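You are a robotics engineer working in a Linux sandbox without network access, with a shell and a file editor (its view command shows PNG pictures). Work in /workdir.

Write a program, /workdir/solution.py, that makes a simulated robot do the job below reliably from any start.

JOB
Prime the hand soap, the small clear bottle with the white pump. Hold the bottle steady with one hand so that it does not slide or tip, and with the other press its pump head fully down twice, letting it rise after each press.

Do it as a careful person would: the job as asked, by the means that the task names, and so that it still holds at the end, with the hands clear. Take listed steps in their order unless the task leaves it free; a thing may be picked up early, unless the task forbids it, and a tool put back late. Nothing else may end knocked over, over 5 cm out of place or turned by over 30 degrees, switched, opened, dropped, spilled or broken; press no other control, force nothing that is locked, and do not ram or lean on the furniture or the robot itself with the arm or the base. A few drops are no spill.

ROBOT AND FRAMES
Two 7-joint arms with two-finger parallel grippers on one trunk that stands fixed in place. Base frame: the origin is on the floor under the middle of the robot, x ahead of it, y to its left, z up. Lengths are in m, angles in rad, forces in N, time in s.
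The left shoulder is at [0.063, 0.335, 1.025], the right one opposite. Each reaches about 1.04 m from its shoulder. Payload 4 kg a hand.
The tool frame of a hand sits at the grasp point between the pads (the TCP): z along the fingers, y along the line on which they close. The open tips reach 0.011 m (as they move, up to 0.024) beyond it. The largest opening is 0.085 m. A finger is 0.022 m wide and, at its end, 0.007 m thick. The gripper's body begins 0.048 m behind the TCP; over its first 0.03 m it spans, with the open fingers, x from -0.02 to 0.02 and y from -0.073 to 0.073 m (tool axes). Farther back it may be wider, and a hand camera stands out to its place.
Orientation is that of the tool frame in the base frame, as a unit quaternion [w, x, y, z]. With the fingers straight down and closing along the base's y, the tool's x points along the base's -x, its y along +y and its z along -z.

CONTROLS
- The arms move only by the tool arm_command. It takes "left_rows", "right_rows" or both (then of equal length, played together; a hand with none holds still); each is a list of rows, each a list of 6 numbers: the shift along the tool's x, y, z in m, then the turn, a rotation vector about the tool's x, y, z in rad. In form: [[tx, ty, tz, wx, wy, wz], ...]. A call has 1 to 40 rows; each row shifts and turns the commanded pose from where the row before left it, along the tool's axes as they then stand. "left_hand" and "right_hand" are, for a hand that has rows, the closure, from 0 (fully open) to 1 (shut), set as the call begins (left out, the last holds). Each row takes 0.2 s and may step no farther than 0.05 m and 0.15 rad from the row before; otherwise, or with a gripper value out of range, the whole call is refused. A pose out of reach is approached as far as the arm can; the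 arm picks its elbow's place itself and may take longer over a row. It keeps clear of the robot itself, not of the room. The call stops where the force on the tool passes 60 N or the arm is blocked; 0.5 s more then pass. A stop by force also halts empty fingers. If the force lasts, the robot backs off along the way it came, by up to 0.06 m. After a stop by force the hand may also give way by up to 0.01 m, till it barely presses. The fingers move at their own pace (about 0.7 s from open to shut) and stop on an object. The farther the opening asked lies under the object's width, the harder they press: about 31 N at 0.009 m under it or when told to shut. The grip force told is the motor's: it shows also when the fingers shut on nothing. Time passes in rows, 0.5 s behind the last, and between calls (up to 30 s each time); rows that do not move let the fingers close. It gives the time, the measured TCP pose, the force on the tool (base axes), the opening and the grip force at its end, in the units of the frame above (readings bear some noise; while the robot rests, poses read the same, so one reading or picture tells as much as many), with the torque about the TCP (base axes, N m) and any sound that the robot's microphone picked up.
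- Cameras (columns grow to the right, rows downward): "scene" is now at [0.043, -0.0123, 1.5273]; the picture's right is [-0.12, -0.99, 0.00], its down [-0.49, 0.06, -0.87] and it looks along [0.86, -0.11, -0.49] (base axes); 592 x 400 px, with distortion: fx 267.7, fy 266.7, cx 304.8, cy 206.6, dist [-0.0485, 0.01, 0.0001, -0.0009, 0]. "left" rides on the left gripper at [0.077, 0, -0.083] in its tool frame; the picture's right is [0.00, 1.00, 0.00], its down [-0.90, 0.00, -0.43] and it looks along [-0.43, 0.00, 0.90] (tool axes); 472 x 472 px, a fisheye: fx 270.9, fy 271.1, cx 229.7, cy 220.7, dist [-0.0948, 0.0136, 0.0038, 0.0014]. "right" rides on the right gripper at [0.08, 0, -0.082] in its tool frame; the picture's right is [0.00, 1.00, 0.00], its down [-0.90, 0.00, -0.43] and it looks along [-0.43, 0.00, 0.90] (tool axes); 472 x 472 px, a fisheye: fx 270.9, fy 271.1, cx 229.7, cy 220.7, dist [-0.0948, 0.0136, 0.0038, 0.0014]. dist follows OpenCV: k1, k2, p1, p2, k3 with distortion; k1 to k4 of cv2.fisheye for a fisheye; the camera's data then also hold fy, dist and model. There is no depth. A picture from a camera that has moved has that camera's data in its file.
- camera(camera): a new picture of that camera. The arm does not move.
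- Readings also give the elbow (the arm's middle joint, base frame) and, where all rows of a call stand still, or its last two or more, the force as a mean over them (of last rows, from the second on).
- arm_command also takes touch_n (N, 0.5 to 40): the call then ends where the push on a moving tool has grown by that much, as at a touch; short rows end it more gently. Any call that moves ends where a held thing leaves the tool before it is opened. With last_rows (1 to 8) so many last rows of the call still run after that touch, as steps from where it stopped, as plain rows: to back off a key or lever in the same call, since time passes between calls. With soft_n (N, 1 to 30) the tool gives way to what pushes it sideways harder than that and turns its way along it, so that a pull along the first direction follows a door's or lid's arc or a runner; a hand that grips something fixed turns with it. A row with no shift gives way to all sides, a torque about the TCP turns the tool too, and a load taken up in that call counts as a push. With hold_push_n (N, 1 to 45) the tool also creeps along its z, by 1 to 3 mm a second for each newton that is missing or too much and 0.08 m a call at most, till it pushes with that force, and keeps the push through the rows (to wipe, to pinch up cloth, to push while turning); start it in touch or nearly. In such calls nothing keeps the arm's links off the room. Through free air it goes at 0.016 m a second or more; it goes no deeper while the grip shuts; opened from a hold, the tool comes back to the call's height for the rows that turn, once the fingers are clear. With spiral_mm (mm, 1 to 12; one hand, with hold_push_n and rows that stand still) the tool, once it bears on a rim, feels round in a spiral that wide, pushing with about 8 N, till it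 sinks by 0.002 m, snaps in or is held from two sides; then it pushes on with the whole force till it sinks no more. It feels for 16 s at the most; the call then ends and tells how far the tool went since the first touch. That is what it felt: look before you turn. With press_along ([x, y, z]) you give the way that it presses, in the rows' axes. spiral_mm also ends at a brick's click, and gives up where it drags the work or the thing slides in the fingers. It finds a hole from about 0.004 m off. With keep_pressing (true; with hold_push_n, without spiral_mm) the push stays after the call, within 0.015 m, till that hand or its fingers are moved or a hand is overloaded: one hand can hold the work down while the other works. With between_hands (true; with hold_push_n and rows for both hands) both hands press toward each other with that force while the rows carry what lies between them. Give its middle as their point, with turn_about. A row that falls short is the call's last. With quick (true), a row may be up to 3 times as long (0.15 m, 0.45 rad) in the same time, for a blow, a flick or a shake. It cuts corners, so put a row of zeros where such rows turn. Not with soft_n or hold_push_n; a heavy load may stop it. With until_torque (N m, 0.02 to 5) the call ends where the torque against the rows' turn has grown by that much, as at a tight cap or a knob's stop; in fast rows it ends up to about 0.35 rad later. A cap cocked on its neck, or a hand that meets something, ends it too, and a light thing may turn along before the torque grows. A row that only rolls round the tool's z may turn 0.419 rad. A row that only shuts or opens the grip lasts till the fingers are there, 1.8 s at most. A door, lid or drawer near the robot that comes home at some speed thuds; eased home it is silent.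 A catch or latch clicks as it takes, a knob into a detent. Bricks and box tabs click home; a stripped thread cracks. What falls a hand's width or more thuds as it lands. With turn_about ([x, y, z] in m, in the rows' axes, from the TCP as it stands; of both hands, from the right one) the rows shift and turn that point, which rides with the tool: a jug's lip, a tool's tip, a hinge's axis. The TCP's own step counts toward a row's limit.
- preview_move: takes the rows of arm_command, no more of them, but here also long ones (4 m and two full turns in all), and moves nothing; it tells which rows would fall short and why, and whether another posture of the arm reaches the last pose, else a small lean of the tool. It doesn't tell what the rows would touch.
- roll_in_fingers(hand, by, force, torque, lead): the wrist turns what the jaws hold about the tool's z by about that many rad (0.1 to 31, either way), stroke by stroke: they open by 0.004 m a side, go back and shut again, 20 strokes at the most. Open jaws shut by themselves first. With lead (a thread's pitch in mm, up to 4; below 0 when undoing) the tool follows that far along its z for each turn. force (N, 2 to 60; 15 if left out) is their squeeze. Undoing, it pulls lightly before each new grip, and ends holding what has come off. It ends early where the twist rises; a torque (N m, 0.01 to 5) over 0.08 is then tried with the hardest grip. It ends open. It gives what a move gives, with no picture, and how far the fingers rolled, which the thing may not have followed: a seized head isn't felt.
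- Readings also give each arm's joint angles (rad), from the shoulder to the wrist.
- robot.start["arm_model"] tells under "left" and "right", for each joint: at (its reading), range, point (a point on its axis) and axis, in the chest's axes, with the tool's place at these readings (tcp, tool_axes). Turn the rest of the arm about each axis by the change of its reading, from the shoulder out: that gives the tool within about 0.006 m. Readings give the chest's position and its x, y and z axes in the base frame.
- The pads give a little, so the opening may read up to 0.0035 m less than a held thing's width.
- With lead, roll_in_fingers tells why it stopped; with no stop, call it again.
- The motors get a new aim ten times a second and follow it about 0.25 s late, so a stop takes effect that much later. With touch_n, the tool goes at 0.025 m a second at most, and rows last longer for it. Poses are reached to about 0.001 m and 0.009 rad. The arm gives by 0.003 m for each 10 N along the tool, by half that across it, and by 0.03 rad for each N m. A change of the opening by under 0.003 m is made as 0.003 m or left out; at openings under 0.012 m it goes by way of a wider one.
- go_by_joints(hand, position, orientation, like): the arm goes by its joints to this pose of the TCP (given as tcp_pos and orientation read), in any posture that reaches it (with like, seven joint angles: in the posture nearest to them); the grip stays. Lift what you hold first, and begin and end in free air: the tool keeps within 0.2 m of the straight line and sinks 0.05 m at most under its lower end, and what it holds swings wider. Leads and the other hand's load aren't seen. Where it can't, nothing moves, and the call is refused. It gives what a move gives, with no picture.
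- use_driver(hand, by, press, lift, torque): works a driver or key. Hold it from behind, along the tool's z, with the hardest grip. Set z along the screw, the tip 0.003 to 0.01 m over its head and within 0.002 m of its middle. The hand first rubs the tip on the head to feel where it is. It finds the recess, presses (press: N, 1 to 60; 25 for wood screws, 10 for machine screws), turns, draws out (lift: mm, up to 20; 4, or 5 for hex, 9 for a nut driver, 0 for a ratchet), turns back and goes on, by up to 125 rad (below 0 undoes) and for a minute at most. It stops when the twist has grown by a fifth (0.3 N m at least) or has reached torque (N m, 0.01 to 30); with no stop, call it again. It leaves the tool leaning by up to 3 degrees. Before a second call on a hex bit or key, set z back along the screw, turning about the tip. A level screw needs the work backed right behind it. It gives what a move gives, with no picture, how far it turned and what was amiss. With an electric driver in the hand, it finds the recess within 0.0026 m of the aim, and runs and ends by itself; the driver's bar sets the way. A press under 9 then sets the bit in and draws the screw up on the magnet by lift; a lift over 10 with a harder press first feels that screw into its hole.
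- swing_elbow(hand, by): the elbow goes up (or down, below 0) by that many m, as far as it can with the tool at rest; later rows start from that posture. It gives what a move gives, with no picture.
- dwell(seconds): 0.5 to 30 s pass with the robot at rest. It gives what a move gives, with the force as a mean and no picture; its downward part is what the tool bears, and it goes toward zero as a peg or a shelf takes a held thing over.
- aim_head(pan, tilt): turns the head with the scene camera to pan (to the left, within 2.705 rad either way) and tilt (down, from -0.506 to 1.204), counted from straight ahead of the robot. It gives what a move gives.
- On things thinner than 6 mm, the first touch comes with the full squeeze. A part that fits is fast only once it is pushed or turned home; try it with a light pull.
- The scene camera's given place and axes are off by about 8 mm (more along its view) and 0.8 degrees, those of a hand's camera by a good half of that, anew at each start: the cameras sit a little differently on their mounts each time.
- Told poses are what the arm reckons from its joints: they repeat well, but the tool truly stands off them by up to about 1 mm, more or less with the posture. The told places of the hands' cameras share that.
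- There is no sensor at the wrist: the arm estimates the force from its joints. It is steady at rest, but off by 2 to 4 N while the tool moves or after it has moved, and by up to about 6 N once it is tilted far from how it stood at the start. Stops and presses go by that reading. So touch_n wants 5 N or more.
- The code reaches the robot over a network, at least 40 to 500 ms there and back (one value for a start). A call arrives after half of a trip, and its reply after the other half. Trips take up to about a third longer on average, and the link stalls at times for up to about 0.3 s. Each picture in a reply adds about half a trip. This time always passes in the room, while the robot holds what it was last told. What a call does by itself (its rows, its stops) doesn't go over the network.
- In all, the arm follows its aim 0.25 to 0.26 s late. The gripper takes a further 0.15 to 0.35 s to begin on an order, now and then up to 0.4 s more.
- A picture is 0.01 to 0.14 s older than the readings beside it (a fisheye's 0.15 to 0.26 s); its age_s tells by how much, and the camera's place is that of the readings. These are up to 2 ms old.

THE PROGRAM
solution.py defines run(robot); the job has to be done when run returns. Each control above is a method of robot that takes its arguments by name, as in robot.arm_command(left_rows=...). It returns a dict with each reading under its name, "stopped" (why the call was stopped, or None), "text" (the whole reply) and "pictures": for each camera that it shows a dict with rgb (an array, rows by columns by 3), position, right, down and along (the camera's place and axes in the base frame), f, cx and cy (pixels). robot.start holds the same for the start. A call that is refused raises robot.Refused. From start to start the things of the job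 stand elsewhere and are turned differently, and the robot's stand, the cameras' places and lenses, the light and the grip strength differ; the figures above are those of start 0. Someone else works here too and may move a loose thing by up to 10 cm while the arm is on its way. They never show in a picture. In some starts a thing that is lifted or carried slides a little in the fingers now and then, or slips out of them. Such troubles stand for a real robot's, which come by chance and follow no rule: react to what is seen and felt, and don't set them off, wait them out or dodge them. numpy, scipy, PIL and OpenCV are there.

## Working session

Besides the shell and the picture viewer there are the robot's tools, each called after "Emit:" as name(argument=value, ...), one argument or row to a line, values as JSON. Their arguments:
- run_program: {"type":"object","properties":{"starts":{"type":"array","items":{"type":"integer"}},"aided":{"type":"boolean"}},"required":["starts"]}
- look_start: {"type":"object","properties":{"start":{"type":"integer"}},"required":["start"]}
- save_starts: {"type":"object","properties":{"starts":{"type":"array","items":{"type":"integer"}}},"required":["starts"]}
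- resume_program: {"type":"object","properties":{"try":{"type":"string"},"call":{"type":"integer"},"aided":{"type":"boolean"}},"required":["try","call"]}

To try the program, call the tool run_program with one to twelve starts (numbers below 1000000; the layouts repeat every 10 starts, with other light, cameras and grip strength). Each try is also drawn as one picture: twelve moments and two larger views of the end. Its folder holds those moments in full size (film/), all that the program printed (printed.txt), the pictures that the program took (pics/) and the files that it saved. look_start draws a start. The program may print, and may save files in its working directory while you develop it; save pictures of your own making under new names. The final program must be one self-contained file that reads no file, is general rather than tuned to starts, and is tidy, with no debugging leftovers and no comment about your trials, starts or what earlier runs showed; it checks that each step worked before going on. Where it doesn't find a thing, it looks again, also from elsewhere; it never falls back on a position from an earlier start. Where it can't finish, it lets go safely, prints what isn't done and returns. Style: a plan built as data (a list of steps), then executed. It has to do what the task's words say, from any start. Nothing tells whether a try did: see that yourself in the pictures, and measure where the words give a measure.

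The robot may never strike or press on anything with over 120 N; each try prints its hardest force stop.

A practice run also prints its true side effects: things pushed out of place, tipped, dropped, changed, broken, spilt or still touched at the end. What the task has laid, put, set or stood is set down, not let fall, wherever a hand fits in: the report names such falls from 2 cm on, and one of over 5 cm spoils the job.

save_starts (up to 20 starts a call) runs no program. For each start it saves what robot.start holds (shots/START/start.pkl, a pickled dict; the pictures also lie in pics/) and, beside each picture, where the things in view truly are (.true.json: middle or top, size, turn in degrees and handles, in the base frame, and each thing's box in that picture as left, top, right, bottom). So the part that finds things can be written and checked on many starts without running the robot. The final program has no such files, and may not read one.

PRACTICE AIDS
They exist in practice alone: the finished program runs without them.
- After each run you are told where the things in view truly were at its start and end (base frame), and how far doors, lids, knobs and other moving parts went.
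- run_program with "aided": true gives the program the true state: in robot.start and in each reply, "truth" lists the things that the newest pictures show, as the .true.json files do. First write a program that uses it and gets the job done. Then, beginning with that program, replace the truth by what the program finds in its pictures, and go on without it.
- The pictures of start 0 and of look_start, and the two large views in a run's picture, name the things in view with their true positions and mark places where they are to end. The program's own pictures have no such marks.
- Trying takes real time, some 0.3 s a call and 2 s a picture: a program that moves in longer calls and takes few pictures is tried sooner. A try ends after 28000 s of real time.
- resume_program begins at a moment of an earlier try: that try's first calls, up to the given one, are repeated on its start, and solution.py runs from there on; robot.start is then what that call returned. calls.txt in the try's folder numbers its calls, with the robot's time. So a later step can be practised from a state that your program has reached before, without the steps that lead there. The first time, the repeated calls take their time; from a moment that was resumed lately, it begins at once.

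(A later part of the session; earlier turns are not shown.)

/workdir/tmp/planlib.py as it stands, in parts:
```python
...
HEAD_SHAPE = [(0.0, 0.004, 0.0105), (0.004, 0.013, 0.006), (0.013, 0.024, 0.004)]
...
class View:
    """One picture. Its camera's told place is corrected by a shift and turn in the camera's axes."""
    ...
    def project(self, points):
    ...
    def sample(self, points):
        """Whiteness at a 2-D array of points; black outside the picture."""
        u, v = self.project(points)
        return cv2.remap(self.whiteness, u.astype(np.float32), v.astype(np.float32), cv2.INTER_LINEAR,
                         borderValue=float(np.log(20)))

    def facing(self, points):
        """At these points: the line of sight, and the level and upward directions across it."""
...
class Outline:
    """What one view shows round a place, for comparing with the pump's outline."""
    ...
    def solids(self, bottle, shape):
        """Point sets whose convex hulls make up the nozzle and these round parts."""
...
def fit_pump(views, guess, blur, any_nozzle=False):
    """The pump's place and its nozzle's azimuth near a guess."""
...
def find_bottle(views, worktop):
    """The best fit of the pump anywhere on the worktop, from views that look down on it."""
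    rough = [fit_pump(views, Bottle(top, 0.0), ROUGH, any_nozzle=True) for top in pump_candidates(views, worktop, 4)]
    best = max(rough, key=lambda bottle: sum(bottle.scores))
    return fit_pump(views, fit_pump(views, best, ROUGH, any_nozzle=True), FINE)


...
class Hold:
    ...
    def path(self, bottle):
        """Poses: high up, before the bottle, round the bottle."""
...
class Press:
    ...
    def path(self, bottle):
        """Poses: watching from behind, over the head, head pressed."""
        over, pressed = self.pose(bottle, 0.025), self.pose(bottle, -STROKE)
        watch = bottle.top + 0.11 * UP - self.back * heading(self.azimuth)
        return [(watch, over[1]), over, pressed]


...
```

```bash
cd /workdir; sed -n 330,600p solution.py
```

```text
    + [(0, 0, -0.12, 0.043), (0, 0, -0.085, 0.04), (0.083, 0, -0.097, 0.025)]
    + [(0.055, y, -0.16, 0.028) for y in (-0.03, 0.03)]
    + [(0, side * y, z, 0.018) for side in (-1, 1) for y, z in ((0.03, -0.035), (0.053, -0.062))]
    + [(0, 0, z, 0.014) for z in (-0.02, 0.012)])
TRUNK_BALLS = np.array([(-0.08, 0, z, 0.06) for z in np.arange(0.8, 1.5, 0.1)] + [(-0.02, 0, 1.52, 0.11)])
# Boxes (low corner, high corner) that the arms keep out of; heights count from the worktop.
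KEEP_OUT = np.array([
    [(0.30, -2.0, -1.0), (2.0, 2.0, 0.04)],     # the worktop and what lies flat on it
    [(0.755, 0.17, -1.0), (2.0, 2.0, 0.11)],    # crockery
    [(0.84, -2.0, -1.0), (2.0, -0.40, 0.4)],    # the tap
    [(0.78, -0.22, 0.43), (2.0, 2.0, 2.0)]])    # the wall cupboard
# Swings also stay above every place where the bottle might stand.
KEEP_OUT_SWINGING = np.vstack([KEEP_OUT, [[(0.43, -0.22, -1.0), (2.0, 0.22, HEIGHT)]]])
SEEDS = np.array([(0.4 + swivel, 0.5, swivel, 1.6, roll, bend, -roll)
                  for swivel in (-1.0, -0.4, 0.2)
                  for roll, bend in ((0, 0.9), (0, -0.9), (-1.4, 1.3), (1.4, -1.3), (1.4, 1.3), (-1.4, -1.3))])
LEGS = 3    # a swing, the way to another posture, takes so many moves by joints


class Arm:
    """Kinematics of one arm, for many postures at once."""

    def __init__(self, start, hand):
        model = start["arm_model"][hand]
        chest, origin = np.array(start["chest axes"]), np.array(start["chest position"])
        self.hand = hand
        self.at = np.array(model["at"])
        self.low, self.high = np.array(model["range"]).T
        self.points = np.array(model["point"]) @ chest + origin
        self.axes = np.array(model["axis"]) @ chest
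        self.tcp = np.array(model["tcp"]) @ chest + origin
        self.tool = (np.array(model["tool_axes"]) @ chest).T

    def forward(self, joints):
        """Joint points, joint axes, TCP and tool axes."""
        turn, shift = Rotation.identity(len(joints)), np.zeros((len(joints), 3))
        points, axes = [], []
        for point, axis, angle in zip(self.points, self.axes, (joints - self.at).T):
            points.append(turn.apply(point) + shift)
            axes.append(turn.apply(axis))
            step = Rotation.from_rotvec(axes[-1] * angle[:, None])
            turn, shift = step * turn, step.apply(shift - points[-1]) + points[-1]
        return np.stack(points, 1), np.stack(axes, 1), turn.apply(self.tcp) + shift, turn.as_matrix() @ self.tool

    def solve(self, joints, places, axes, rounds, lever=0.3):
        """The postures nearest to joints for these poses, and whether they reach them.

        A turn of one radian counts like a shift of lever metres."""
        for _ in range(rounds):
            points, joint_axes, tcp, tool = self.forward(joints)
            twist = Rotation.from_matrix(axes @ tool.transpose(0, 2, 1)).as_rotvec()
            miss = np.hstack([places - tcp, lever * twist])
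            jac = np.concatenate([np.cross(joint_axes, tcp[:, None] - points), lever * joint_axes], 2)
            step = (jac @ np.linalg.solve(jac.transpose(0, 2, 1) @ jac + 2e-4 * np.eye(6), miss[..., None]))[..., 0]
            step /= np.maximum(1.0, np.abs(step).max(1, keepdims=True) / 0.3)
            joints = np.clip(joints + step, self.low, self.high)
        return joints, np.linalg.norm(miss, axis=1) < 0.002

    def balls(self, joints):
        """Balls (x, y, z, radius) that cover the arm and the hand."""
        points, _, tcp, tool = self.forward(joints)
        links = [points[:, a] + (points[:, b] - points[:, a]) * share
                 for a, b in ((1, 3), (3, 5)) for share in np.arange(0.0, 1.0, 0.2)]
        hand = tcp[:, None] + HAND_BALLS[:, :3] @ tool.transpose(0, 2, 1)
        centres = np.concatenate([np.stack(links, 1), hand], 1)
        radii = np.append(np.full(len(links), 0.055), HAND_BALLS[:, 3])
        return np.dstack([centres, np.broadcast_to(radii, centres.shape[:2])])

    def strain(self, joints, worktop):
        """What a posture costs: joints near their ends, a straight wrist or elbow, tight room."""
        balls = self.balls(joints)
        elbow = self.forward(joints)[0][:, 3]
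        return (shortfall(np.minimum(joints - self.low, self.high - joints).min(1), 0.06, 0.35)
                + shortfall(np.abs(joints[:, 5]), 0.1, 0.5)
                + shortfall(joints[:, 3], 0.2, 1.1)
                + shortfall(gap(balls, TRUNK_BALLS), 0.02, 0.08)
                + shortfall(room_gap(balls, worktop, KEEP_OUT), 0.0, 0.02)
                + shortfall(elbow[:, 2] - worktop, 0.13, 0.3)
                + shortfall(elbow[:, 1] * SIDE[self.hand], 0.05, 0.3))

    def legs(self, start, goals):
        """Postures that divide the swing to each goal into legs, with the TCP on the straight line."""
        even = np.linspace(start, goals, LEGS + 1).reshape(-1, 7)
        _, _, tcp, tool = self.forward(even)
        line = np.linspace(tcp[:len(goals)], tcp[-len(goals):], LEGS + 1)
        return self.solve(even, line.reshape(-1, 3), tool, 8, lever=0.0)[0].reshape(LEGS + 1, -1, 7)

    def swept(self, legs):
        """The balls all along these legs, by moment and goal."""
        joints = np.linspace(legs[:-1], legs[1:], 6)
        return self.balls(joints.reshape(-1, 7)).reshape(6 * LEGS, legs.shape[1], -1, 4)

    def swing_cost(self, legs, worktop):
        """What each swing costs: its length, sagging fingertips, joints at their ends, tight room."""
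        balls = self.swept(legs)
        sag = balls[[0, -1], :, -1, 2].min(0) - balls[:, :, -1, 2].min(0)
        return (0.15 * np.abs(np.diff(legs, axis=0)).max(2).sum(0)
                + shortfall(0.04 - sag, 0.0, 0.01)
                + shortfall(np.minimum(legs - self.low, self.high - legs)[1:].min((0, 2)), 0.03, 0.06)
                + narrowing(gap(balls, TRUNK_BALLS), 0.02, 0.04)
                + narrowing(room_gap(balls, worktop, KEEP_OUT_SWINGING), 0.0, 0.025))

    def routes(self, paths, start, worktop):
        """Cost and postures, by path and seed, of a swing from start and straight moves along the path."""
        places = np.repeat([[pose[0] for pose in path] for path in paths], len(SEEDS), 0)
        axes = np.repeat([[pose[1] for pose in path] for path in paths], len(SEEDS), 0)
        joints, cost, postures = np.tile(SEEDS, (len(paths), 1)), 0.0, []
        for i in reversed(range(places.shape[1])):
            solved, reached = self.solve(joints, places[:, i], axes[:, i], 15 if postures else 40)
            strain = np.where(reached, self.strain(solved, worktop), np.inf)
            if postures:
                strain += shortfall(1.6 - np.abs(solved - joints).max(1), 0.0, 0.8)
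                strain[solved[:, 5] * joints[:, 5] < 0] = np.inf
            joints, cost = solved, np.maximum(cost, strain)
            postures.insert(0, joints)
        open_ways = np.isfinite(cost)
        if open_ways.any():
            cost[open_ways] += self.swing_cost(self.legs(start, joints[open_ways]), worktop)
        return cost.reshape(len(paths), -1), np.stack(postures, 1).reshape(len(paths), len(SEEDS), -1, 7)


def shortfall(value, least, enough):
    """No cost from enough on, rising to 1 at least, and endless below that."""
    return np.where(value < least, np.inf, np.clip((enough - value) / (enough - least), 0.0, 1.0) ** 2)


def narrowing(gaps, least, enough):
    """The shortfall of the tightest gap along a move. One that starts too tight just may not shrink."""
    return shortfall(gaps.min(0), np.minimum(least, gaps[0] - 0.002), enough)


def gap(balls, others):
    """The smallest gap between two sets of balls; leading axes are broadcast."""
    a, b = balls[..., :, None, :], others[..., None, :, :]
    return (np.linalg.norm(a[..., :3] - b[..., :3], axis=-1) - a[..., 3] - b[..., 3]).min((-1, -2))


def room_gap(balls, worktop, boxes):
    centres = balls[..., None, :3] - worktop * UP
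    outside = np.maximum(0.0, np.maximum(boxes[:, 0] - centres, centres - boxes[:, 1]))
    return (np.linalg.norm(outside, axis=-1) - balls[..., 3:]).min((-1, -2))


@dataclass
class Hold:
    """A grip across the body's broad faces or, where that is out of reach, round the collar."""
    hand: str
    on_body: bool
    turn: float       # azimuth of the fingers: from the body's long axis, or outright for the collar
    pitch: float
    back: float       # how far behind the grip the hand comes down
    cost: float

    @property
    def width(self):
        return BODY_THICKNESS if self.on_body else COLLAR_WIDTH

    def path(self, bottle):
        """Poses: high up, before the bottle, round the bottle."""
        azimuth = self.turn + (bottle.nozzle - NOZZLE_TO_BODY if self.on_body else 0.0)
        ahead, axes = heading(azimuth), tool_axes(azimuth, self.pitch)
        grip = bottle.top - (0.098 if self.on_body else 0.04) * UP - 0.008 * ahead
        high = bottle.top + 0.11 * UP - (0.06 + self.back / 2) * ahead
        return [(high, axes), (grip + 0.04 * UP - self.back * ahead, axes), (grip, axes)]


@dataclass
class Press:
    """The way the shut fingertips come down on the pump head."""
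    hand: str
    azimuth: float
    pitch: float
    back: float       # how far behind the pump the hand waits and watches
    cost: float

    def pose(self, bottle, above):
        axes = tool_axes(self.azimuth, self.pitch)
        return bottle.top + above * UP - axes @ FINGERTIP, axes

    def path(self, bottle):
        """Poses: watching from behind, over the head, head pressed."""
        over, pressed = self.pose(bottle, 0.025), self.pose(bottle, -STROKE)
        watch = bottle.top + 0.11 * UP - self.back * heading(self.azimuth)
        return [(watch, over[1]), over, pressed]


def workable(arm, start, ways, bottle):
    """(cost, way, postures along it) for the ways that this arm can go."""
    costs, postures = arm.routes([way.path(bottle) for way in ways], start, bottle.top[2] - HEIGHT)
    return [(cost.min() + way.cost, way, joints[cost.argmin()])
            for way, cost, joints in zip(ways, costs, postures) if np.isfinite(cost.min())]


def pairings(arms, starts, bottle):
    """Workable (cost, hold, its postures, press, its postures), the best first."""
    outward = {hand: np.arctan2(*(bottle.top - arms[hand].points[1])[1::-1]) for hand in HANDS}
    turns = np.linspace(-0.9, 0.9, 9)
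    found = []
    for hand, other in OTHER.items():
        holds = [Hold(hand, True, end + skew, pitch, back, 8 * abs(skew) + 3 * abs(pitch - 0.2) + 8 * (0.11 - back))
                 for end in (0.0, np.pi) for skew in (0.0, -0.08, 0.08)
                 for pitch in (0.12, 0.2, 0.33) for back in (0.11, 0.08, 0.05)]
        holds += [Hold(hand, False, outward[hand] + turn, 0.1, 0.09, 4.0) for turn in turns]
        presses = [Press(other, outward[other] + turn, pitch, back, 0.5 * (0.9 - pitch) + 0.3 * abs(turn) + 2 * back)
                   for turn in turns for pitch in (0.25, 0.45, 0.65, 0.9) for back in (0.19 - 0.08 * pitch, 0.22)]
        presses = [(*item, arms[other].balls(item[2])) for item in workable(arms[other], starts[other], presses, bottle)]
        for hold_cost, hold, hold_joints in workable(arms[hand], starts[hand], holds, bottle):
            hold_balls = arms[hand].balls(hold_joints)
            for press_cost, press, press_joints, press_balls in presses:
                room = (shortfall(gap(hold_balls, press_balls[0]).min(), 0.035, 0.08)
                        + shortfall(gap(press_balls, hold_balls[-1]).min(), 0.014, 0.04))
                found.append((hold_cost + press_cost + room, hold, hold_joints, press, press_joints))
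    return sorted((item for item in found if np.isfinite(item[0])), key=lambda item: item[0])


# ---------------------------------------------------------------- the robot

STILL = [0.0] * 6
FULL_OPENING = 0.085


class StartOver(Exception):
    """Something is amiss that letting go and finding the bottle anew may mend."""


class GiveUp(Exception):
    """The job cannot be finished."""


class Rig:
    """The arms and fingers. It remembers each hand's way in, to lead it out the same way."""

    def __init__(self, robot):
        self.robot, self.reading = robot, robot.start
        self.arms = {hand: Arm(robot.start, hand) for hand in HANDS}
        self.aim = {hand: self.pose(hand) for hand in HANDS}
        self.way_in = {hand: [] for hand in HANDS}

    def read(self, hand, name):
        return np.array(self.reading[f"{hand}_{name}"])

    def pose(self, hand):
        return tool_pose(self.reading, hand)

    def postures(self):
        return {hand: self.read(hand, "joint angles") for hand in HANDS}

    def set_opening(self, hand, opening):
        self.reading = self.robot.arm_command(**{f"{hand}_rows": [STILL] * 5,
                                                 f"{hand}_hand": 1.0 - opening / FULL_OPENING})

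    def steer(self, hand, pose, step, **options):
        """Lead the commanded pose straight to this one. False if the call was stopped."""
        rows = rows_between(self.aim[hand], pose, step) + [STILL] * 2
        self.reading = self.robot.arm_command(**{f"{hand}_rows": rows}, **options)
        self.aim[hand] = self.pose(hand) if self.reading["stopped"] else pose
        return not self.reading["stopped"]

    def move(self, hand, pose, step=0.02, **options):
        """A straight move that ends in free air. False if the tool did not get there."""
        for _ in range(2):
            if not self.steer(hand, pose, step, **options):
                return False
            if np.linalg.norm(self.pose(hand)[0] - pose[0]) < 0.003:
                return True
            self.aim[hand] = self.pose(hand)
        return False

    def advance(self, hand, pose):
        """A slow move toward the bottle that ends at any touch."""
        self.way_in[hand].append(self.aim[hand])
```

```bash
cd /workdir; sed -n 600,870p solution.py
```

```text
        self.way_in[hand].append(self.aim[hand])
        if not self.move(hand, pose, touch_n=12.0):
            raise StartOver(f"the {hand} hand was held up on its way")

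    def withdraw(self, hand):
        """Lead the hand out the way it came. False if it did not get back."""
        arrived = True
        while self.way_in[hand]:
            arrived = self.move(hand, self.way_in[hand].pop())
        return arrived

    def can_follow(self, hand, path):
        poses = [self.aim[hand]] + path
        rows = [row for start, goal in zip(poses, poses[1:]) for row in rows_between(start, goal, 0.02)]
        return "fall short" not in self.robot.preview_move(**{f"{hand}_rows": rows})["text"]

    def safe_swings(self, goals, worktop):
        """(hand, legs) for both arms to these postures, in an order that keeps them apart, or None."""
        arms, now = self.arms, self.postures()
        legs = {hand: arms[hand].legs(now[hand], goals[hand][None]) for hand in HANDS}
        if any(np.isinf(arms[hand].swing_cost(legs[hand], worktop)) for hand in HANDS):
            return None
        for first, second in OTHER.items():
            gaps = [gap(arms[hand].swept(legs[hand]), arms[OTHER[hand]].balls(standing[None]))
                    for hand, standing in ((first, now[second]), (second, goals[first]))]
            if np.isfinite(narrowing(np.hstack(gaps), 0.025, 0.05)).all():
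                return [(hand, legs[hand][1:, 0]) for hand in (first, second)]
        return None

    def swing(self, hand, legs):
        """Go by joints through these postures. False if the arm did not get to the last."""
        for joints, place, axes in zip(legs, *self.arms[hand].forward(legs)[2:]):
            orientation = Rotation.from_matrix(axes).as_quat(scalar_first=True)
            try:
                self.reading = self.robot.go_by_joints(hand=hand, position=place.tolist(),
                                                       orientation=orientation.tolist(), like=joints.tolist())
            except self.robot.Refused:
                return False
            self.aim[hand] = self.pose(hand) if self.reading["stopped"] else (place, axes)
            if self.reading["stopped"]:
                return False
        return True


# ---------------------------------------------------------------- the job

# Where to look from: the left hand's (x, y, height over the worktop, azimuth, pitch), which
# the right hand mirrors, and the head's (pan, tilt).
VANTAGES = [((0.42, 0.24, 0.34, -0.5, 0.6), (0.0, 0.7)),
            ((0.56, 0.30, 0.32, -1.0, 0.6), (0.2, 0.65)),
            ((0.38, 0.15, 0.36, -0.2, 0.8), (-0.2, 0.8))]
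CONVINCING = 0.37     # outline score from which a fit anywhere is taken for the pump
CONFIRMING = 0.28     # the same for a fit at the place where the pump is expected
ALIKE = 0.75          # likeness from which the pump head counts as unmoved
HOVER = 0.02          # the finger's height over the risen head between presses


class Job:
    """What is known so far, and the steps that the plan is made of."""

    def __init__(self, robot):
        self.robot, self.rig = robot, Rig(robot)
        self.first_views = [View(camera, picture) for camera, picture in robot.start["pictures"].items()]
        self.cameras = Calibration(self.first_views)
        self.cameras.add(self.first_views)
        self.bottle = self.hold = self.press = None
        self.view_at_rest = self.view_risen = None

    def view(self, camera):
        view = View(camera, self.robot.camera(camera=camera)["pictures"][camera])
        view.correct(self.cameras.mounts[camera])
        return view

    def locate(self, views):
        """The upright bottle, if two of these views clearly show it."""
        bottle = find_bottle(views, self.cameras.worktop)
        upright = abs(bottle.top[2] - self.cameras.worktop - HEIGHT) < 0.012
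        return bottle if upright and np.mean(sorted(bottle.scores)[-2:]) > CONVINCING else None

    def take_vantage(self, x, y, height, azimuth, pitch):
        rig, worktop, goals = self.rig, self.cameras.worktop, {}
        for hand, now in rig.postures().items():
            pose = np.array([x, y * SIDE[hand], worktop + height]), tool_axes(azimuth * SIDE[hand], pitch)
            costs, postures = rig.arms[hand].routes([[pose]], now, worktop)
            goals[hand] = postures[0, costs[0].argmin(), 0]
        for hand, legs in rig.safe_swings(goals, worktop) or []:
            if not rig.swing(hand, legs):
                return

    def find(self):
        for hands, (pan, tilt) in VANTAGES:
            self.take_vantage(*hands)
            self.robot.aim_head(pan=pan, tilt=tilt)
            views = [self.view(camera) for camera in Calibration.CAMERAS]
            self.cameras = Calibration(views)
            self.cameras.add(self.first_views + views)
            self.bottle = self.locate(views)
            if self.bottle:
                return
        raise GiveUp("no upright soap bottle is to be seen")

    def take_up(self, swings, ways):
        """Swing each arm to the start of its way. Gives the way that proves impassable, if any."""
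        for hand, legs in swings:
            if not (self.rig.swing(hand, legs) and self.rig.can_follow(hand, ways[hand].path(self.bottle)[1:])):
                return ways[hand]
        return None

    def bring_hands(self):
        rig, impassable = self.rig, []
        for _, hold, hold_joints, press, press_joints in pairings(rig.arms, rig.postures(), self.bottle):
            if hold in impassable or press in impassable:
                continue
            swings = rig.safe_swings({hold.hand: hold_joints[0], press.hand: press_joints[0]}, self.cameras.worktop)
            if not swings:
                continue
            failed = self.take_up(swings, {hold.hand: hold, press.hand: press})
            if not failed:
                self.hold, self.press = hold, press
                return
            impassable.append(failed)
        raise GiveUp("the bottle is out of reach for two hands")

    def make_finger(self):
        self.rig.set_opening(self.press.hand, 0.0)
        if self.rig.read(self.press.hand, "gripper_width") > 0.006:
            raise StartOver("the pressing hand did not shut")

    def measure(self):
        views = [self.view(self.hold.hand), self.view(self.press.hand)]
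        self.cameras.add(views)
        seen = self.locate(views)
        if not seen or seen.differs(self.bottle, 0.012, 0.12):
            raise StartOver("the bottle is not where it was")
        self.bottle, self.view_at_rest = seen, views[1]

    def keep_in_sight(self):
        """Make sure that the bottle still stands there, and refine its place from close by."""
        views = [self.view(self.hold.hand), self.view(self.press.hand)]
        seen = fit_pump(views, fit_pump(views, self.bottle, ROUGH), FINE)
        if max(seen.scores) > CONFIRMING and not seen.differs(self.bottle, 0.007, 0.2):
            self.bottle.top[:2] = seen.top[:2]
        elif head_likeness(self.view_at_rest, views[1], self.bottle) < ALIKE:
            raise StartOver("the bottle is not where it was")

    def approach(self, stage):
        """Lead the holding hand to this pose of its path in short moves, with a look after each."""
        hand = self.hold.hand
        count = int(np.linalg.norm(self.hold.path(self.bottle)[stage][0] - self.rig.aim[hand][0]) / 0.06) + 1
        for remaining in range(count, 0, -1):
            here, (place, axes) = self.rig.aim[hand][0], self.hold.path(self.bottle)[stage]
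            self.rig.advance(hand, (here + (place - here) / remaining, axes))
            self.keep_in_sight()

    def check_grip(self):
        width, force = (self.rig.read(self.hold.hand, name) for name in ("gripper_width", "gripper_force"))
        if abs(width - self.hold.width) > 0.005 or force < 5.0:
            raise StartOver("the bottle is not in the fingers")

    def grip(self):
        self.rig.advance(self.hold.hand, self.hold.path(self.bottle)[-1])
        self.rig.set_opening(self.hold.hand, self.hold.width - 0.008)
        self.check_grip()
        self.keep_in_sight()

    def hover(self):
        self.rig.advance(self.press.hand, self.press.pose(self.bottle, HOVER))
        self.view_risen = self.view(self.hold.hand)

    def head_is_up(self):
        return head_likeness(self.view_risen, self.view(self.hold.hand), self.bottle) > ALIKE

    def push_to_stop(self):
        """Push down step by step till the finger meets something firm. Gives how deep it then is."""
        rig, hand = self.rig, self.press.hand
        rig.steer(hand, self.press.pose(self.bottle, 0.008), 0.005)
        depth, unloaded = -0.008, rig.read(hand, "contact_force")[2]
        for aimed in np.arange(0.015, 0.06, 0.005):
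            went_on = rig.steer(hand, self.press.pose(self.bottle, -aimed), 0.005)
            place, axes = rig.pose(hand)
            before, depth = depth, (self.bottle.top - place - axes @ FINGERTIP)[2]
            push = rig.read(hand, "contact_force")[2] - unloaded
            if push > 35.0 or (push > 14.0 and (depth - before < 0.0005 or not went_on)):
                return depth
            if depth > 2 * STROKE or not went_on:
                break
        raise StartOver("the finger found no firm stop")

    def press_down(self):
        self.check_grip()
        self.rig.way_in[self.press.hand].append(self.rig.aim[self.press.hand])
        if not 0.4 * STROKE < self.push_to_stop() < 2 * STROKE or self.head_is_up():
            raise StartOver("the pump head did not go fully down")

    def let_rise(self):
        if not self.rig.move(self.press.hand, self.press.pose(self.bottle, HOVER), 0.01):
            raise StartOver("the finger did not lift")
        for _ in range(5):
            self.robot.dwell(seconds=1.0)
            if self.head_is_up():
                return
        raise StartOver("the pump head did not come back to its place")

    def let_go(self):
        if not self.hold:
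            return
        lifted = self.rig.withdraw(self.press.hand)
        for hand in HANDS:
            self.rig.set_opening(hand, FULL_OPENING)
        if self.rig.read(self.hold.hand, "gripper_width") < FULL_OPENING - 0.01:
            raise GiveUp("the holding hand did not open")
        if not (self.rig.withdraw(self.hold.hand) and lifted):
            raise GiveUp("a hand did not get clear")

    def check_standing(self):
        if not self.locate([self.view(hand) for hand in HANDS]):
            self.find()


# ---------------------------------------------------------------- the plan

Step = namedtuple("Step", "name action")
TAKE_HOLD = [Step("find the bottle", Job.find),
             Step("bring both hands near", Job.bring_hands),
             Step("shut the pressing hand", Job.make_finger),
             Step("measure the bottle's place", Job.measure),
             Step("lower the holding hand", partial(Job.approach, stage=1)),
             Step("reach round the bottle", partial(Job.approach, stage=2)),
             Step("grip the bottle", Job.grip),
             Step("bring the finger over the pump", Job.hover)]
PUMP = [Step("press the pump a first time", Job.press_down),
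        Step("let it rise", Job.let_rise),
        Step("press the pump a second time", Job.press_down),
        Step("let it rise again", Job.let_rise)]
FINISH = [Step("let go and move clear", Job.let_go),
          Step("check that the bottle stands", Job.check_standing)]
PLAN = TAKE_HOLD + PUMP + FINISH
ATTEMPTS = 5


def execute(job, steps):
    """Work off the list. After a mishap, take hold anew and go on with the steps that remain."""
    for _ in range(ATTEMPTS):
        try:
            while steps:
                steps[0].action(job)
                del steps[0]
            return
        except StartOver as mishap:
            print(f"Could not {steps[0].name}: {mishap}.")
            job.let_go()
            steps[:] = TAKE_HOLD + [step for step in steps if step not in TAKE_HOLD]
    raise GiveUp("too many mishaps")


def run(robot):
    job, steps = Job(robot), list(PLAN)
    try:
        execute(job, steps)
        print("The pump was pressed fully down twice, and the bottle stands free.")
    except (GiveUp, robot.Refused) as reason:
        with suppress(GiveUp, robot.Refused):
            job.let_go()
        print(f"Stopped: {reason}. Not done: {'; '.join(step.name for step in steps)}.")
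```

Emit:
run_program(
  starts=[70,71,72,73,74,75,76,77,78,79],
  aided=false,
)

```text
start 70: the program ran to its end; ended at 127 s after 73 calls; force stops 0; side effects: none; picture: runs/010_start70/film.png
truly, at the start (base frame, m): hand soap bottle middle [0.693, -0.042, 0.99], turned 170.0 degrees; hand soap pump middle [0.697, -0.047, 1.087], slid to -0.0 (shut 0.0, open 0.01)
truly, at the end (base frame, m): hand soap bottle middle [0.693, -0.043, 0.99], turned 170.0 degrees; hand soap pump middle [0.697, -0.047, 1.087], slid to -0.0 (shut 0.0, open 0.01); dish brush middle [0.71, 0.195, 0.93], turned -82.0 degrees; fork middle [0.775, 0.195, 0.921], turned -87.0 degrees
truly, parts that move: hand soap pump slides from 0 (shut) to 10 (open) mm: -0 at the start, -0 to 10.5 on the way, -0 at the end; cutlery drawer slides from 0 (shut) to 420 (open) mm: 0 at the start, 0 to 0 on the way, 0 at the end; flip top turns from 0 (shut) to 150 (open) degrees: -0 at the start, -0 to -0 on the way, -0 at the end
The pump was pressed fully down twice, and the bottle stands free.

start 71: the program ran to its end; ended at 104 s after 71 calls; force stops 0; side effects: none; picture: runs/010_start71/film.png
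truly, at the start (base frame, m): hand soap bottle middle [0.538, 0.096, 0.99], turned -130.0 degrees; hand soap pump middle [0.544, 0.097, 1.087], slid to -0.0 (shut 0.0, open 0.01)
truly, at the end (base frame, m): hand soap bottle middle [0.539, 0.096, 0.99], turned -131.0 degrees; hand soap pump middle [0.545, 0.097, 1.087], slid to -0.0 (shut 0.0, open 0.01); dish brush middle [0.66, 0.195, 0.93], turned -82.0 degrees; fork middle [0.725, 0.195, 0.921], turned -87.0 degrees; tumbler middle [0.8, 0.265, 0.956], turned -90.0 degrees
truly, parts that move: hand soap pump slides from 0 (shut) to 10 (open) mm: -0 at the start, -0 to 10.5 on the way, -0 at the end; cutlery drawer slides from 0 (shut) to 420 (open) mm: 0 at the start, 0 to 0 on the way, 0 at the end
The pump was pressed fully down twice, and the bottle stands free.

start 72: the program ran to its end; ended at 121 s after 73 calls; force stops 0; side effects: none; picture: runs/010_start72/film.png
truly, at the start (base frame, m): hand soap bottle middle [0.651, -0.039, 0.99], turned 29.0 degrees; hand soap pump middle [0.645, -0.038, 1.087], slid to -0.0 (shut 0.0, open 0.01)
truly, at the end (base frame, m): hand soap bottle middle [0.651, -0.038, 0.99], turned 29.0 degrees; hand soap pump middle [0.645, -0.037, 1.087], slid to -0.0 (shut 0.0, open 0.01); dish brush middle [0.71, 0.195, 0.93], turned -82.0 degrees; fork middle [0.775, 0.195, 0.921], turned -87.0 degrees; tumbler middle [0.85, 0.265, 0.956], turned -90.0 degrees
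truly, parts that move: hand soap pump slides from 0 (shut) to 10 (open) mm: -0 at the start, -0 to 10.5 on the way, -0 at the end; cutlery drawer slides from 0 (shut) to 420 (open) mm: 0 at the start, 0 to 0 on the way, 0 at the end
The pump was pressed fully down twice, and the bottle stands free.

start 73: the program ran to its end; ended at 126 s after 73 calls; force stops 0; side effects: none; picture: runs/010_start73/film.png
truly, at the start (base frame, m): hand soap bottle middle [0.601, 0.062, 0.99], turned 155.0 degrees; hand soap pump middle [0.604, 0.056, 1.087], slid to -0.0 (shut 0.0, open 0.01)
truly, at the end (base frame, m): hand soap bottle middle [0.601, 0.061, 0.99], turned 154.0 degrees; hand soap pump middle [0.604, 0.056, 1.087], slid to -0.0 (shut 0.0, open 0.01); dish brush middle [0.71, 0.195, 0.93], turned -82.0 degrees; fork middle [0.775, 0.195, 0.921], turned -87.0 degrees
truly, parts that move: hand soap pump slides from 0 (shut) to 10 (open) mm: -0 at the start, -0 to 10.5 on the way, -0 at the end; cutlery drawer slides from 0 (shut) to 420 (open) mm: 0 at the start, 0 to 0 on the way, 0 at the end
The pump was pressed fully down twice, and the bottle stands free.

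start 74: the program ran to its end; ended at 120 s after 73 calls; force stops 0; side effects: none; picture: runs/010_start74/film.png
truly, at the start (base frame, m): hand soap bottle middle [0.85, 0.051, 0.99], turned 15.0 degrees; hand soap pump middle [0.844, 0.053, 1.087], slid to -0.0 (shut 0.0, open 0.01)
truly, at the end (base frame, m): hand soap bottle middle [0.85, 0.05, 0.99], turned 15.0 degrees; hand soap pump middle [0.845, 0.052, 1.087], slid to -0.0 (shut 0.0, open 0.01); dish brush middle [0.76, 0.245, 0.93], turned -82.0 degrees; fork middle [0.825, 0.245, 0.921], turned -87.0 degrees; tumbler middle [0.9, 0.315, 0.956], turned -90.0 degrees; sponge middle [1.03, 0.3, 0.926]; sterilising fluid cap middle [1.14, 0.115, 1.093], turned -2.0 degrees; flip top middle [1.146, 0.065, 1.095], turned to -0.0 degrees (shut 0.0, open 150.0); spray bottle trigger middle [1.145, 0.406, 1.135], turned to -0.0 degrees (shut 0.0, open 20.0); sterilising fluid bottle middle [1.14, 0.115, 0.997], turned -2.0 degrees; dinner plate middle [0.865, 0.52, 0.922], turned -90.0 degrees
truly, parts that move: hand soap pump slides from 0 (shut) to 10 (open) mm: -0 at the start, -0 to 10.5 on the way, -0 at the end; flip top turns from 0 (shut) to 150 (open) degrees: -0 at the start, -0 to -0 on the way, -0 at the end; spray bottle trigger turns from 0 (shut) to 20 (open) degrees: -0 at the start, -0 to -0 on the way, -0 at the end; cutlery drawer slides from 0 (shut) to 420 (open) mm: 0 at the start, 0 to 0 on the way, 0 at the end; big bowl plug knob slides from 0 (shut) to 7 (open) mm: 0 at the start, 0 to 0 on the way, 0 at the end
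The pump was pressed fully down twice, and the bottle stands free.

start 75: the program ran to its end; ended at 114 s after 71 calls; force stops 0; side effects: none; picture: runs/010_start75/film.png
truly, at the start (base frame, m): hand soap bottle middle [0.634, -0.033, 0.99], turned -138.0 degrees; hand soap pump middle [0.64, -0.033, 1.087], slid to -0.0 (shut 0.0, open 0.01)
truly, at the end (base frame, m): hand soap bottle middle [0.635, -0.034, 0.99], turned -138.0 degrees; hand soap pump middle [0.641, -0.033, 1.087], slid to -0.0 (shut 0.0, open 0.01); dish brush middle [0.71, 0.195, 0.93], turned -82.0 degrees; fork middle [0.775, 0.195, 0.921], turned -87.0 degrees; tumbler middle [0.85, 0.265, 0.956], turned -90.0 degrees
truly, parts that move: hand soap pump slides from 0 (shut) to 10 (open) mm: -0 at the start, -0 to 10.5 on the way, -0 at the end; cutlery drawer slides from 0 (shut) to 420 (open) mm: 0 at the start, 0 to 0 on the way, 0 at the end
The pump was pressed fully down twice, and the bottle stands free.

start 76: the program ran to its end; ended at 129 s after 75 calls; force stops 0; side effects: none; picture: runs/010_start76/film.png
truly, at the start (base frame, m): hand soap bottle middle [0.874, -0.104, 0.99], turned 74.0 degrees; hand soap pump middle [0.869, -0.108, 1.087], slid to -0.0 (shut 0.0, open 0.01)
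truly, at the end (base frame, m): hand soap bottle middle [0.874, -0.104, 0.99], turned 74.0 degrees; hand soap pump middle [0.869, -0.108, 1.087], slid to -0.0 (shut 0.0, open 0.01); dish brush middle [0.71, 0.145, 0.93], turned -82.0 degrees; fork middle [0.775, 0.145, 0.921], turned -87.0 degrees; flip top middle [1.096, -0.035, 1.095], turned to -0.0 degrees (shut 0.0, open 150.0); sterilising fluid cap middle [1.089, 0.015, 1.093], turned -2.0 degrees; washing-up liquid bottle middle [1.096, -0.035, 1.001], turned -18.0 degrees; tumbler middle [0.85, 0.215, 0.956], turned -90.0 degrees; swivel spout middle [0.975, -0.574, 1.194], turned to -61.5 degrees (shut -62.0, open 0.0); sterilising fluid bottle middle [1.089, 0.015, 0.997], turned -2.0 degrees; grey plastic tub middle [1.089, -0.038, 0.941], turned -92.0 degrees; sponge middle [0.98, 0.2, 0.926]
truly, parts that move: hand soap pump slides from 0 (shut) to 10 (open) mm: -0 at the start, -0 to 10.5 on the way, -0 at the end; flip top turns from 0 (shut) to 150 (open) degrees: -0 at the start, -0 to -0 on the way, -0 at the end; swivel spout turns from -62 (shut) to 0 (open) degrees: -61.5 at the start, -61.5 to -61.5 on the way, -61.5 at the end; hot tap lever turns from 0 (shut) to 85 (open) degrees: 0 at the start, 0 to 0 on the way, 0 at the end
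The pump was pressed fully down twice, and the bottle stands free.

start 77: the program ran to its end; ended at 113 s after 73 calls; force stops 0; side effects: none; picture: runs/010_start77/film.png
truly, at the start (base frame, m): hand soap bottle middle [0.604, 0.091, 0.99], turned 72.0 degrees; hand soap pump middle [0.599, 0.087, 1.087], slid to -0.0 (shut 0.0, open 0.01)
truly, at the end (base frame, m): hand soap bottle middle [0.604, 0.091, 0.99], turned 72.0 degrees; hand soap pump middle [0.599, 0.087, 1.087], slid to -0.0 (shut 0.0, open 0.01); dish brush middle [0.71, 0.195, 0.93], turned -82.0 degrees; fork middle [0.775, 0.195, 0.921], turned -87.0 degrees; tumbler middle [0.85, 0.265, 0.956], turned -90.0 degrees
truly, parts that move: hand soap pump slides from 0 (shut) to 10 (open) mm: -0 at the start, -0 to 10.5 on the way, -0 at the end; cutlery drawer slides from 0 (shut) to 420 (open) mm: 0 at the start, 0 to 0 on the way, 0 at the end
The pump was pressed fully down twice, and the bottle stands free.

start 78: the program ran to its end; ended at 118 s after 73 calls; force stops 0; side effects: none; picture: runs/010_start78/film.png
truly, at the start (base frame, m): hand soap bottle middle [0.691, -0.045, 0.99], turned 105.0 degrees; hand soap pump middle [0.689, -0.051, 1.087], slid to -0.0 (shut 0.0, open 0.01)
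truly, at the end (base frame, m): hand soap bottle middle [0.69, -0.045, 0.99], turned 105.0 degrees; hand soap pump middle [0.688, -0.051, 1.087], slid to -0.0 (shut 0.0, open 0.01); dish brush middle [0.71, 0.145, 0.93], turned -82.0 degrees; fork middle [0.775, 0.145, 0.921], turned -87.0 degrees; tumbler middle [0.85, 0.215, 0.956], turned -90.0 degrees; sponge middle [0.98, 0.2, 0.926]; sterilising fluid cap middle [1.089, 0.015, 1.093], turned -2.0 degrees
truly, parts that move: hand soap pump slides from 0 (shut) to 10 (open) mm: -0 at the start, -0 to 10.5 on the way, -0 at the end; cutlery drawer slides from 0 (shut) to 420 (open) mm: 0 at the start, 0 to 0 on the way, 0 at the end; flip top turns from 0 (shut) to 150 (open) degrees: -0 at the start, -0 to -0 on the way, -0 at the end
The pump was pressed fully down twice, and the bottle stands free.

start 79: the program ran to its end; ended at 112 s after 73 calls; force stops 0; side effects: none; picture: runs/010_start79/film.png
truly, at the start (base frame, m): hand soap bottle middle [0.622, 0.087, 0.99], turned 100.0 degrees; hand soap pump middle [0.619, 0.081, 1.087], slid to -0.0 (shut 0.0, open 0.01)
truly, at the end (base frame, m): hand soap bottle middle [0.621, 0.087, 0.99], turned 100.0 degrees; hand soap pump middle [0.619, 0.081, 1.087], slid to -0.0 (shut 0.0, open 0.01); dish brush middle [0.71, 0.195, 0.93], turned -82.0 degrees; fork middle [0.775, 0.195, 0.921], turned -87.0 degrees; tumbler middle [0.85, 0.265, 0.956], turned -90.0 degrees; cutlery drawer middle [0.639, 0.281, 0.774], slid to 0.0 (shut 0.0, open 0.42)
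truly, parts that move: hand soap pump slides from 0 (shut) to 10 (open) mm: -0 at the start, -0 to 10.5 on the way, -0 at the end; cutlery drawer slides from 0 (shut) to 420 (open) mm: 0 at the start, 0 to 0 on the way, 0 at the end
The pump was pressed fully down twice, and the bottle stands free.
```

```bash
cd /workdir; ls runs/010_start70 runs/010_start70/pics; cat runs/010_start70/calls.txt | cut -c1-170 | tail -45; cat runs/010_start70/pics/$(ls runs/010_start70/pics | grep json | tail -1); ls
```

```text
runs/010_start70:
calls.txt
film
film.png
pics
printed.txt
solution.py

runs/010_start70/pics:
000_left.json
000_left.png
000_right.json
000_right.png
000_scene.json
000_scene.png
010_left.json
010_left.png
011_right.json
011_right.png
012_scene.json
012_scene.png
025_left.json
025_left.png
026_right.json
026_right.png
029_left.json
029_left.png
030_right.json
030_right.png
032_left.json
032_left.png
033_right.json
033_right.png
036_left.json
036_left.png
037_right.json
037_right.png
039_left.json
039_left.png
040_right.json
040_right.png
043_left.json
043_left.png
044_right.json
044_right.png
047_left.json
047_left.png
048_right.json
048_right.png
052_left.json
052_left.png
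059_left.json
059_left.png
063_left.json
063_left.png
070_left.json
070_left.png
074_left.json
074_left.png
089_left.json
089_left.png
090_right.json
090_right.png
29 60.1 s camera
30 60.4 s camera
31 64.1 s arm_command
32 64.3 s camera
33 64.6 s camera
34 68.3 s arm_command
35 68.5 s camera
36 68.8 s camera
37 70.4 s arm_command
38 73.1 s arm_command
39 73.3 s camera
40 73.6 s camera
41 80.0 s arm_command
42 80.3 s camera
43 82.1 s arm_command
44 84.2 s arm_command
45 85.7 s arm_command
46 87.0 s arm_command
47 88.6 s arm_command
48 88.8 s camera
49 91.2 s arm_command
50 93.0 s dwell
51 93.2 s camera
52 95.0 s arm_command
53 97.1 s arm_command
54 98.7 s arm_command
55 100.0 s arm_command
56 101.5 s arm_command
57 101.7 s camera
58 104.2 s arm_command
59 105.9 s dwell
60 106.1 s camera
61 107.5 s arm_command
62 108.8 s arm_command
63 111.3 s arm_command
64 113.8 s arm_command
65 116.3 s arm_command
66 117.6 s arm_command
67 119.3 s arm_command
68 121.1 s arm_command
69 122.8 s arm_command
70 124.5 s arm_command
71 126.2 s arm_command
72 126.4 s camera
73 126.7 s camera
{"position": [0.6397, -0.1401, 1.321], "right": [0.8963, -0.4435, 0.0023], "down": [-0.4318, -0.8738, -0.2235], "along": [0.1011, 0.1993, -0.9747], "f": 270.9, "cx": 229.7, "cy": 220.7, "fy": 271.1, "dist": [-0.0948, 0.0136, 0.0038, 0.0014], "model": "fisheye", "age_s": 0.215}cal0.py
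geo.py
lib0.py
mk.sh
pics
runs
shots
solution.py
src
start0
summ.py
t1.py
t2.py
t3.py
tdbg.py
tgrid.py
tmp
tov.py
tplan.py
tvis.py
```

View /workdir/runs/010_start70/film.png

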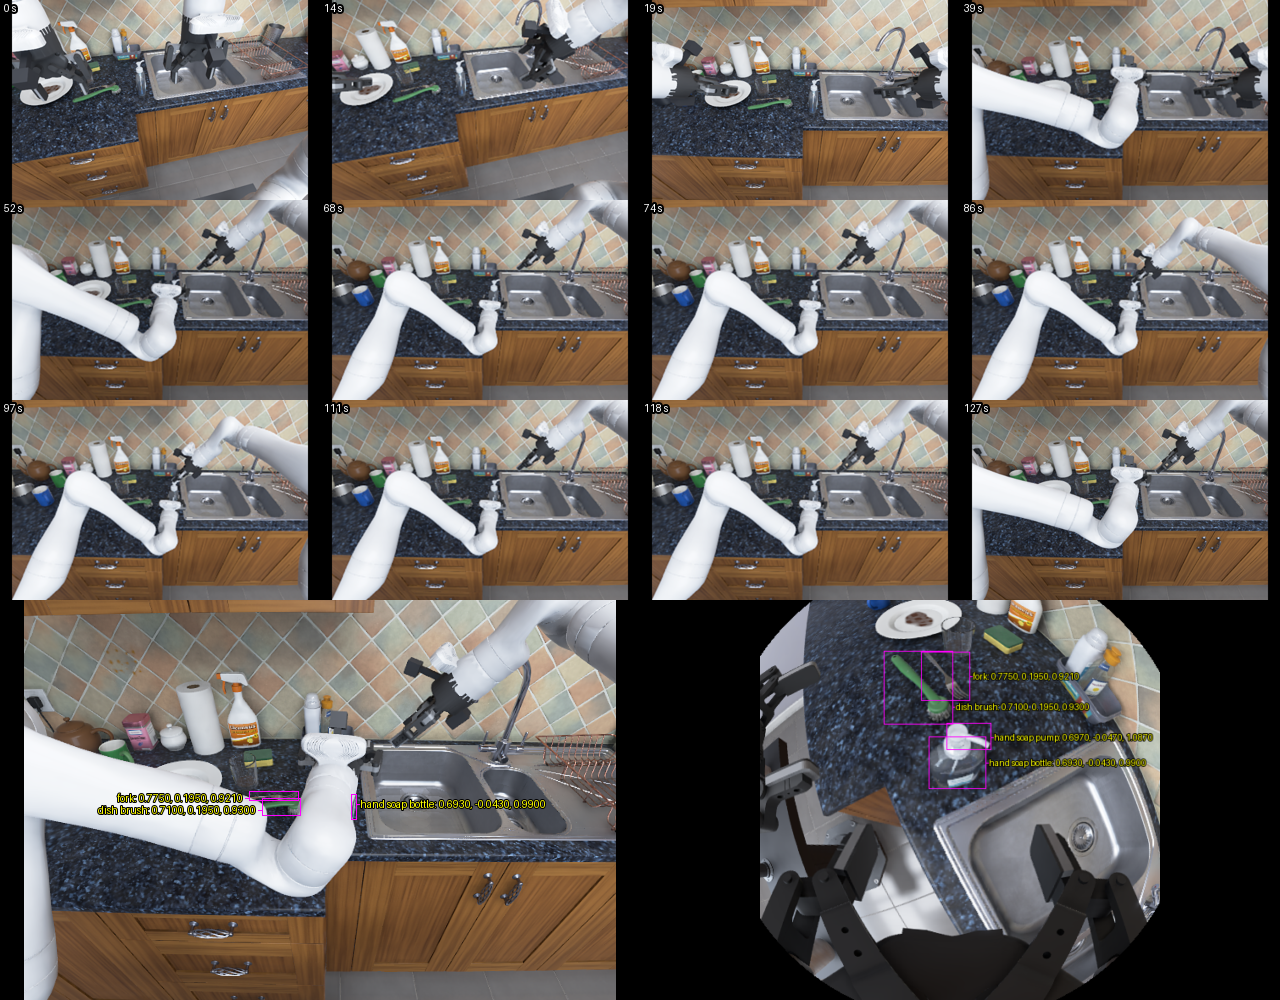

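```bash
cd /workdir; cat > sheet.py <<'EOF'
"""Contact sheet of the holder's five pictures, and the head's travel measured in them."""
import sys, glob, json, re, os
import numpy as np, cv2
from PIL import Image
sys.path.insert(0, "tmp")
import planlib as P
run = sys.argv[1]
rows = []
for d in sorted(glob.glob(f"runs/{run}_start*"), key=lambda s: int(s.split("start")[1])):
    files = sorted(glob.glob(d + "/pics/*.png"))
    five = files[-7:-2]
    cams = {os.path.basename(f).split("_")[1] for f in five}
    def view(f):
        j = json.load(open(f[:-4] + ".json")); j["rgb"] = np.array(Image.open(f).convert("RGB"))
        return P.View(os.path.basename(f)[4:-4], j)
    views = [view(f) for f in five]
    # the two views that measured the bottle
    idx = [i for i, f in enumerate(files) if "scene" in f][-1]
    meas = [view(f) for f in files[idx + 1: idx + 3]]
    b = P.find_bottle(meas, 0.915)
    b = P.fit_pump(views[:1], P.fit_pump(views[:1], b, P.ROUGH), P.FINE) if False else b
    v = views[0]
    sight, level, upward = v.facing(b.top)
    flat_level = level
    px = 0.00025
    xs = np.arange(-0.05, 0.05, px); zs = np.arange(0.02, -0.07, -px)
    grid = b.top + zs[:, None, None] * P.UP + xs[None, :, None] * flat_level
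    tiles, flats = [], []
    for w in views:
        u, vv = w.project(grid)
        t = cv2.remap(w.picture["rgb"], u.astype(np.float32), vv.astype(np.float32), cv2.INTER_CUBIC)
        tiles.append(t); flats.append(w.sample(grid))
    # vertical shift of the head+nozzle against the first picture
    o = P.Outline(v, b.top, P.FINE)
    mask = np.zeros(flats[0].shape, np.uint8)
    for pts in o.solids(b, P.HEAD_SHAPE[:1]):
        rays = pts - v.origin
        n = np.cross(flat_level, P.UP)
        hit = v.origin + rays * (((b.top - v.origin) @ n) / (rays @ n))[:, None] - b.top
        c = np.column_stack([(hit @ flat_level + 0.05) / px, (0.02 - hit[:, 2]) / px]).astype(np.int32)
        cv2.fillConvexPoly(mask, cv2.convexHull(c), 255)
    mask = cv2.dilate(mask, np.ones((21, 21))) > 0
    g = [np.array([cv2.Sobel(cv2.GaussianBlur(f, (0, 0), 2.5), cv2.CV_32F, *k) for k in ((1, 0), (0, 1))]) for f in flats]
    g = [x / (np.hypot(*x) + 0.3) for x in g]
    out = []
    for k in range(1, 5):
        best = max((np.corrcoef(g[0][:, mask].ravel(), np.roll(g[k], (-dz, dx), (1, 2))[:, mask].ravel())[0, 1], dz)
                   for dz in range(-8, 64) for dx in range(-8, 9, 2))
        out.append(f"{best[1] * px * 1000:5.1f}({best[0]:.2f})")
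    name = d.split("_")[1]
    print(name, cams, "head lower by mm:", *out)
    row = np.hstack(tiles)
    for z in (0.0, -0.010):
        r = int((0.02 - z) / px); row[r, ::6] = (255, 0, 0)
    row = cv2.resize(row, None, fx=0.4, fy=0.4, interpolation=cv2.INTER_AREA)
    cv2.putText(row, name, (3, 14), 0, 0.5, (255, 255, 0), 1)
    rows.append(row)
half = (len(rows) + 1) // 2
while len(rows) < 2 * half: rows.append(np.zeros_like(rows[0]))
gapc = np.zeros((half * rows[0].shape[0], 12, 3), np.uint8)
Image.fromarray(np.hstack([np.vstack(rows[:half]), gapc, np.vstack(rows[half:])])).save(f"tmp/sheet_{run}.png")
EOF
python sheet.py 010
```

```text
start70 {'left.png'} head lower by mm:  12.5(0.65)   0.0(0.99)  12.5(0.65)   0.0(0.99)
start71 {'right.png'} head lower by mm:   0.0(0.43)   0.0(1.00)   0.0(0.44)   0.0(1.00)
start72 {'right.png'} head lower by mm:   0.0(0.46)   0.0(0.99)   0.0(0.46)   0.0(0.99)
start73 {'left.png'} head lower by mm:   0.0(0.61)   0.0(1.00)  -0.2(0.61)   0.0(1.00)
start74 {'right.png'} head lower by mm:  12.8(0.36)   0.0(1.00)  12.8(0.35)   0.0(1.00)
start75 {'right.png'} head lower by mm:  -0.8(0.32)   0.0(0.99)  -0.8(0.33)  -0.2(0.99)
start76 {'right.png'} head lower by mm:  12.0(0.32)   0.0(0.99)  12.0(0.32)   0.0(0.98)
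start77 {'right.png'} head lower by mm:  12.2(0.31)   0.0(1.00)  12.2(0.30)   0.0(1.00)
start78 {'left.png'} head lower by mm:  -0.2(0.36)  -0.2(0.98)  -0.2(0.35)  -0.2(0.96)
start79 {'left.png'} head lower by mm:  -0.2(0.51)   0.0(1.00)  -0.2(0.51)   0.0(1.00)
```

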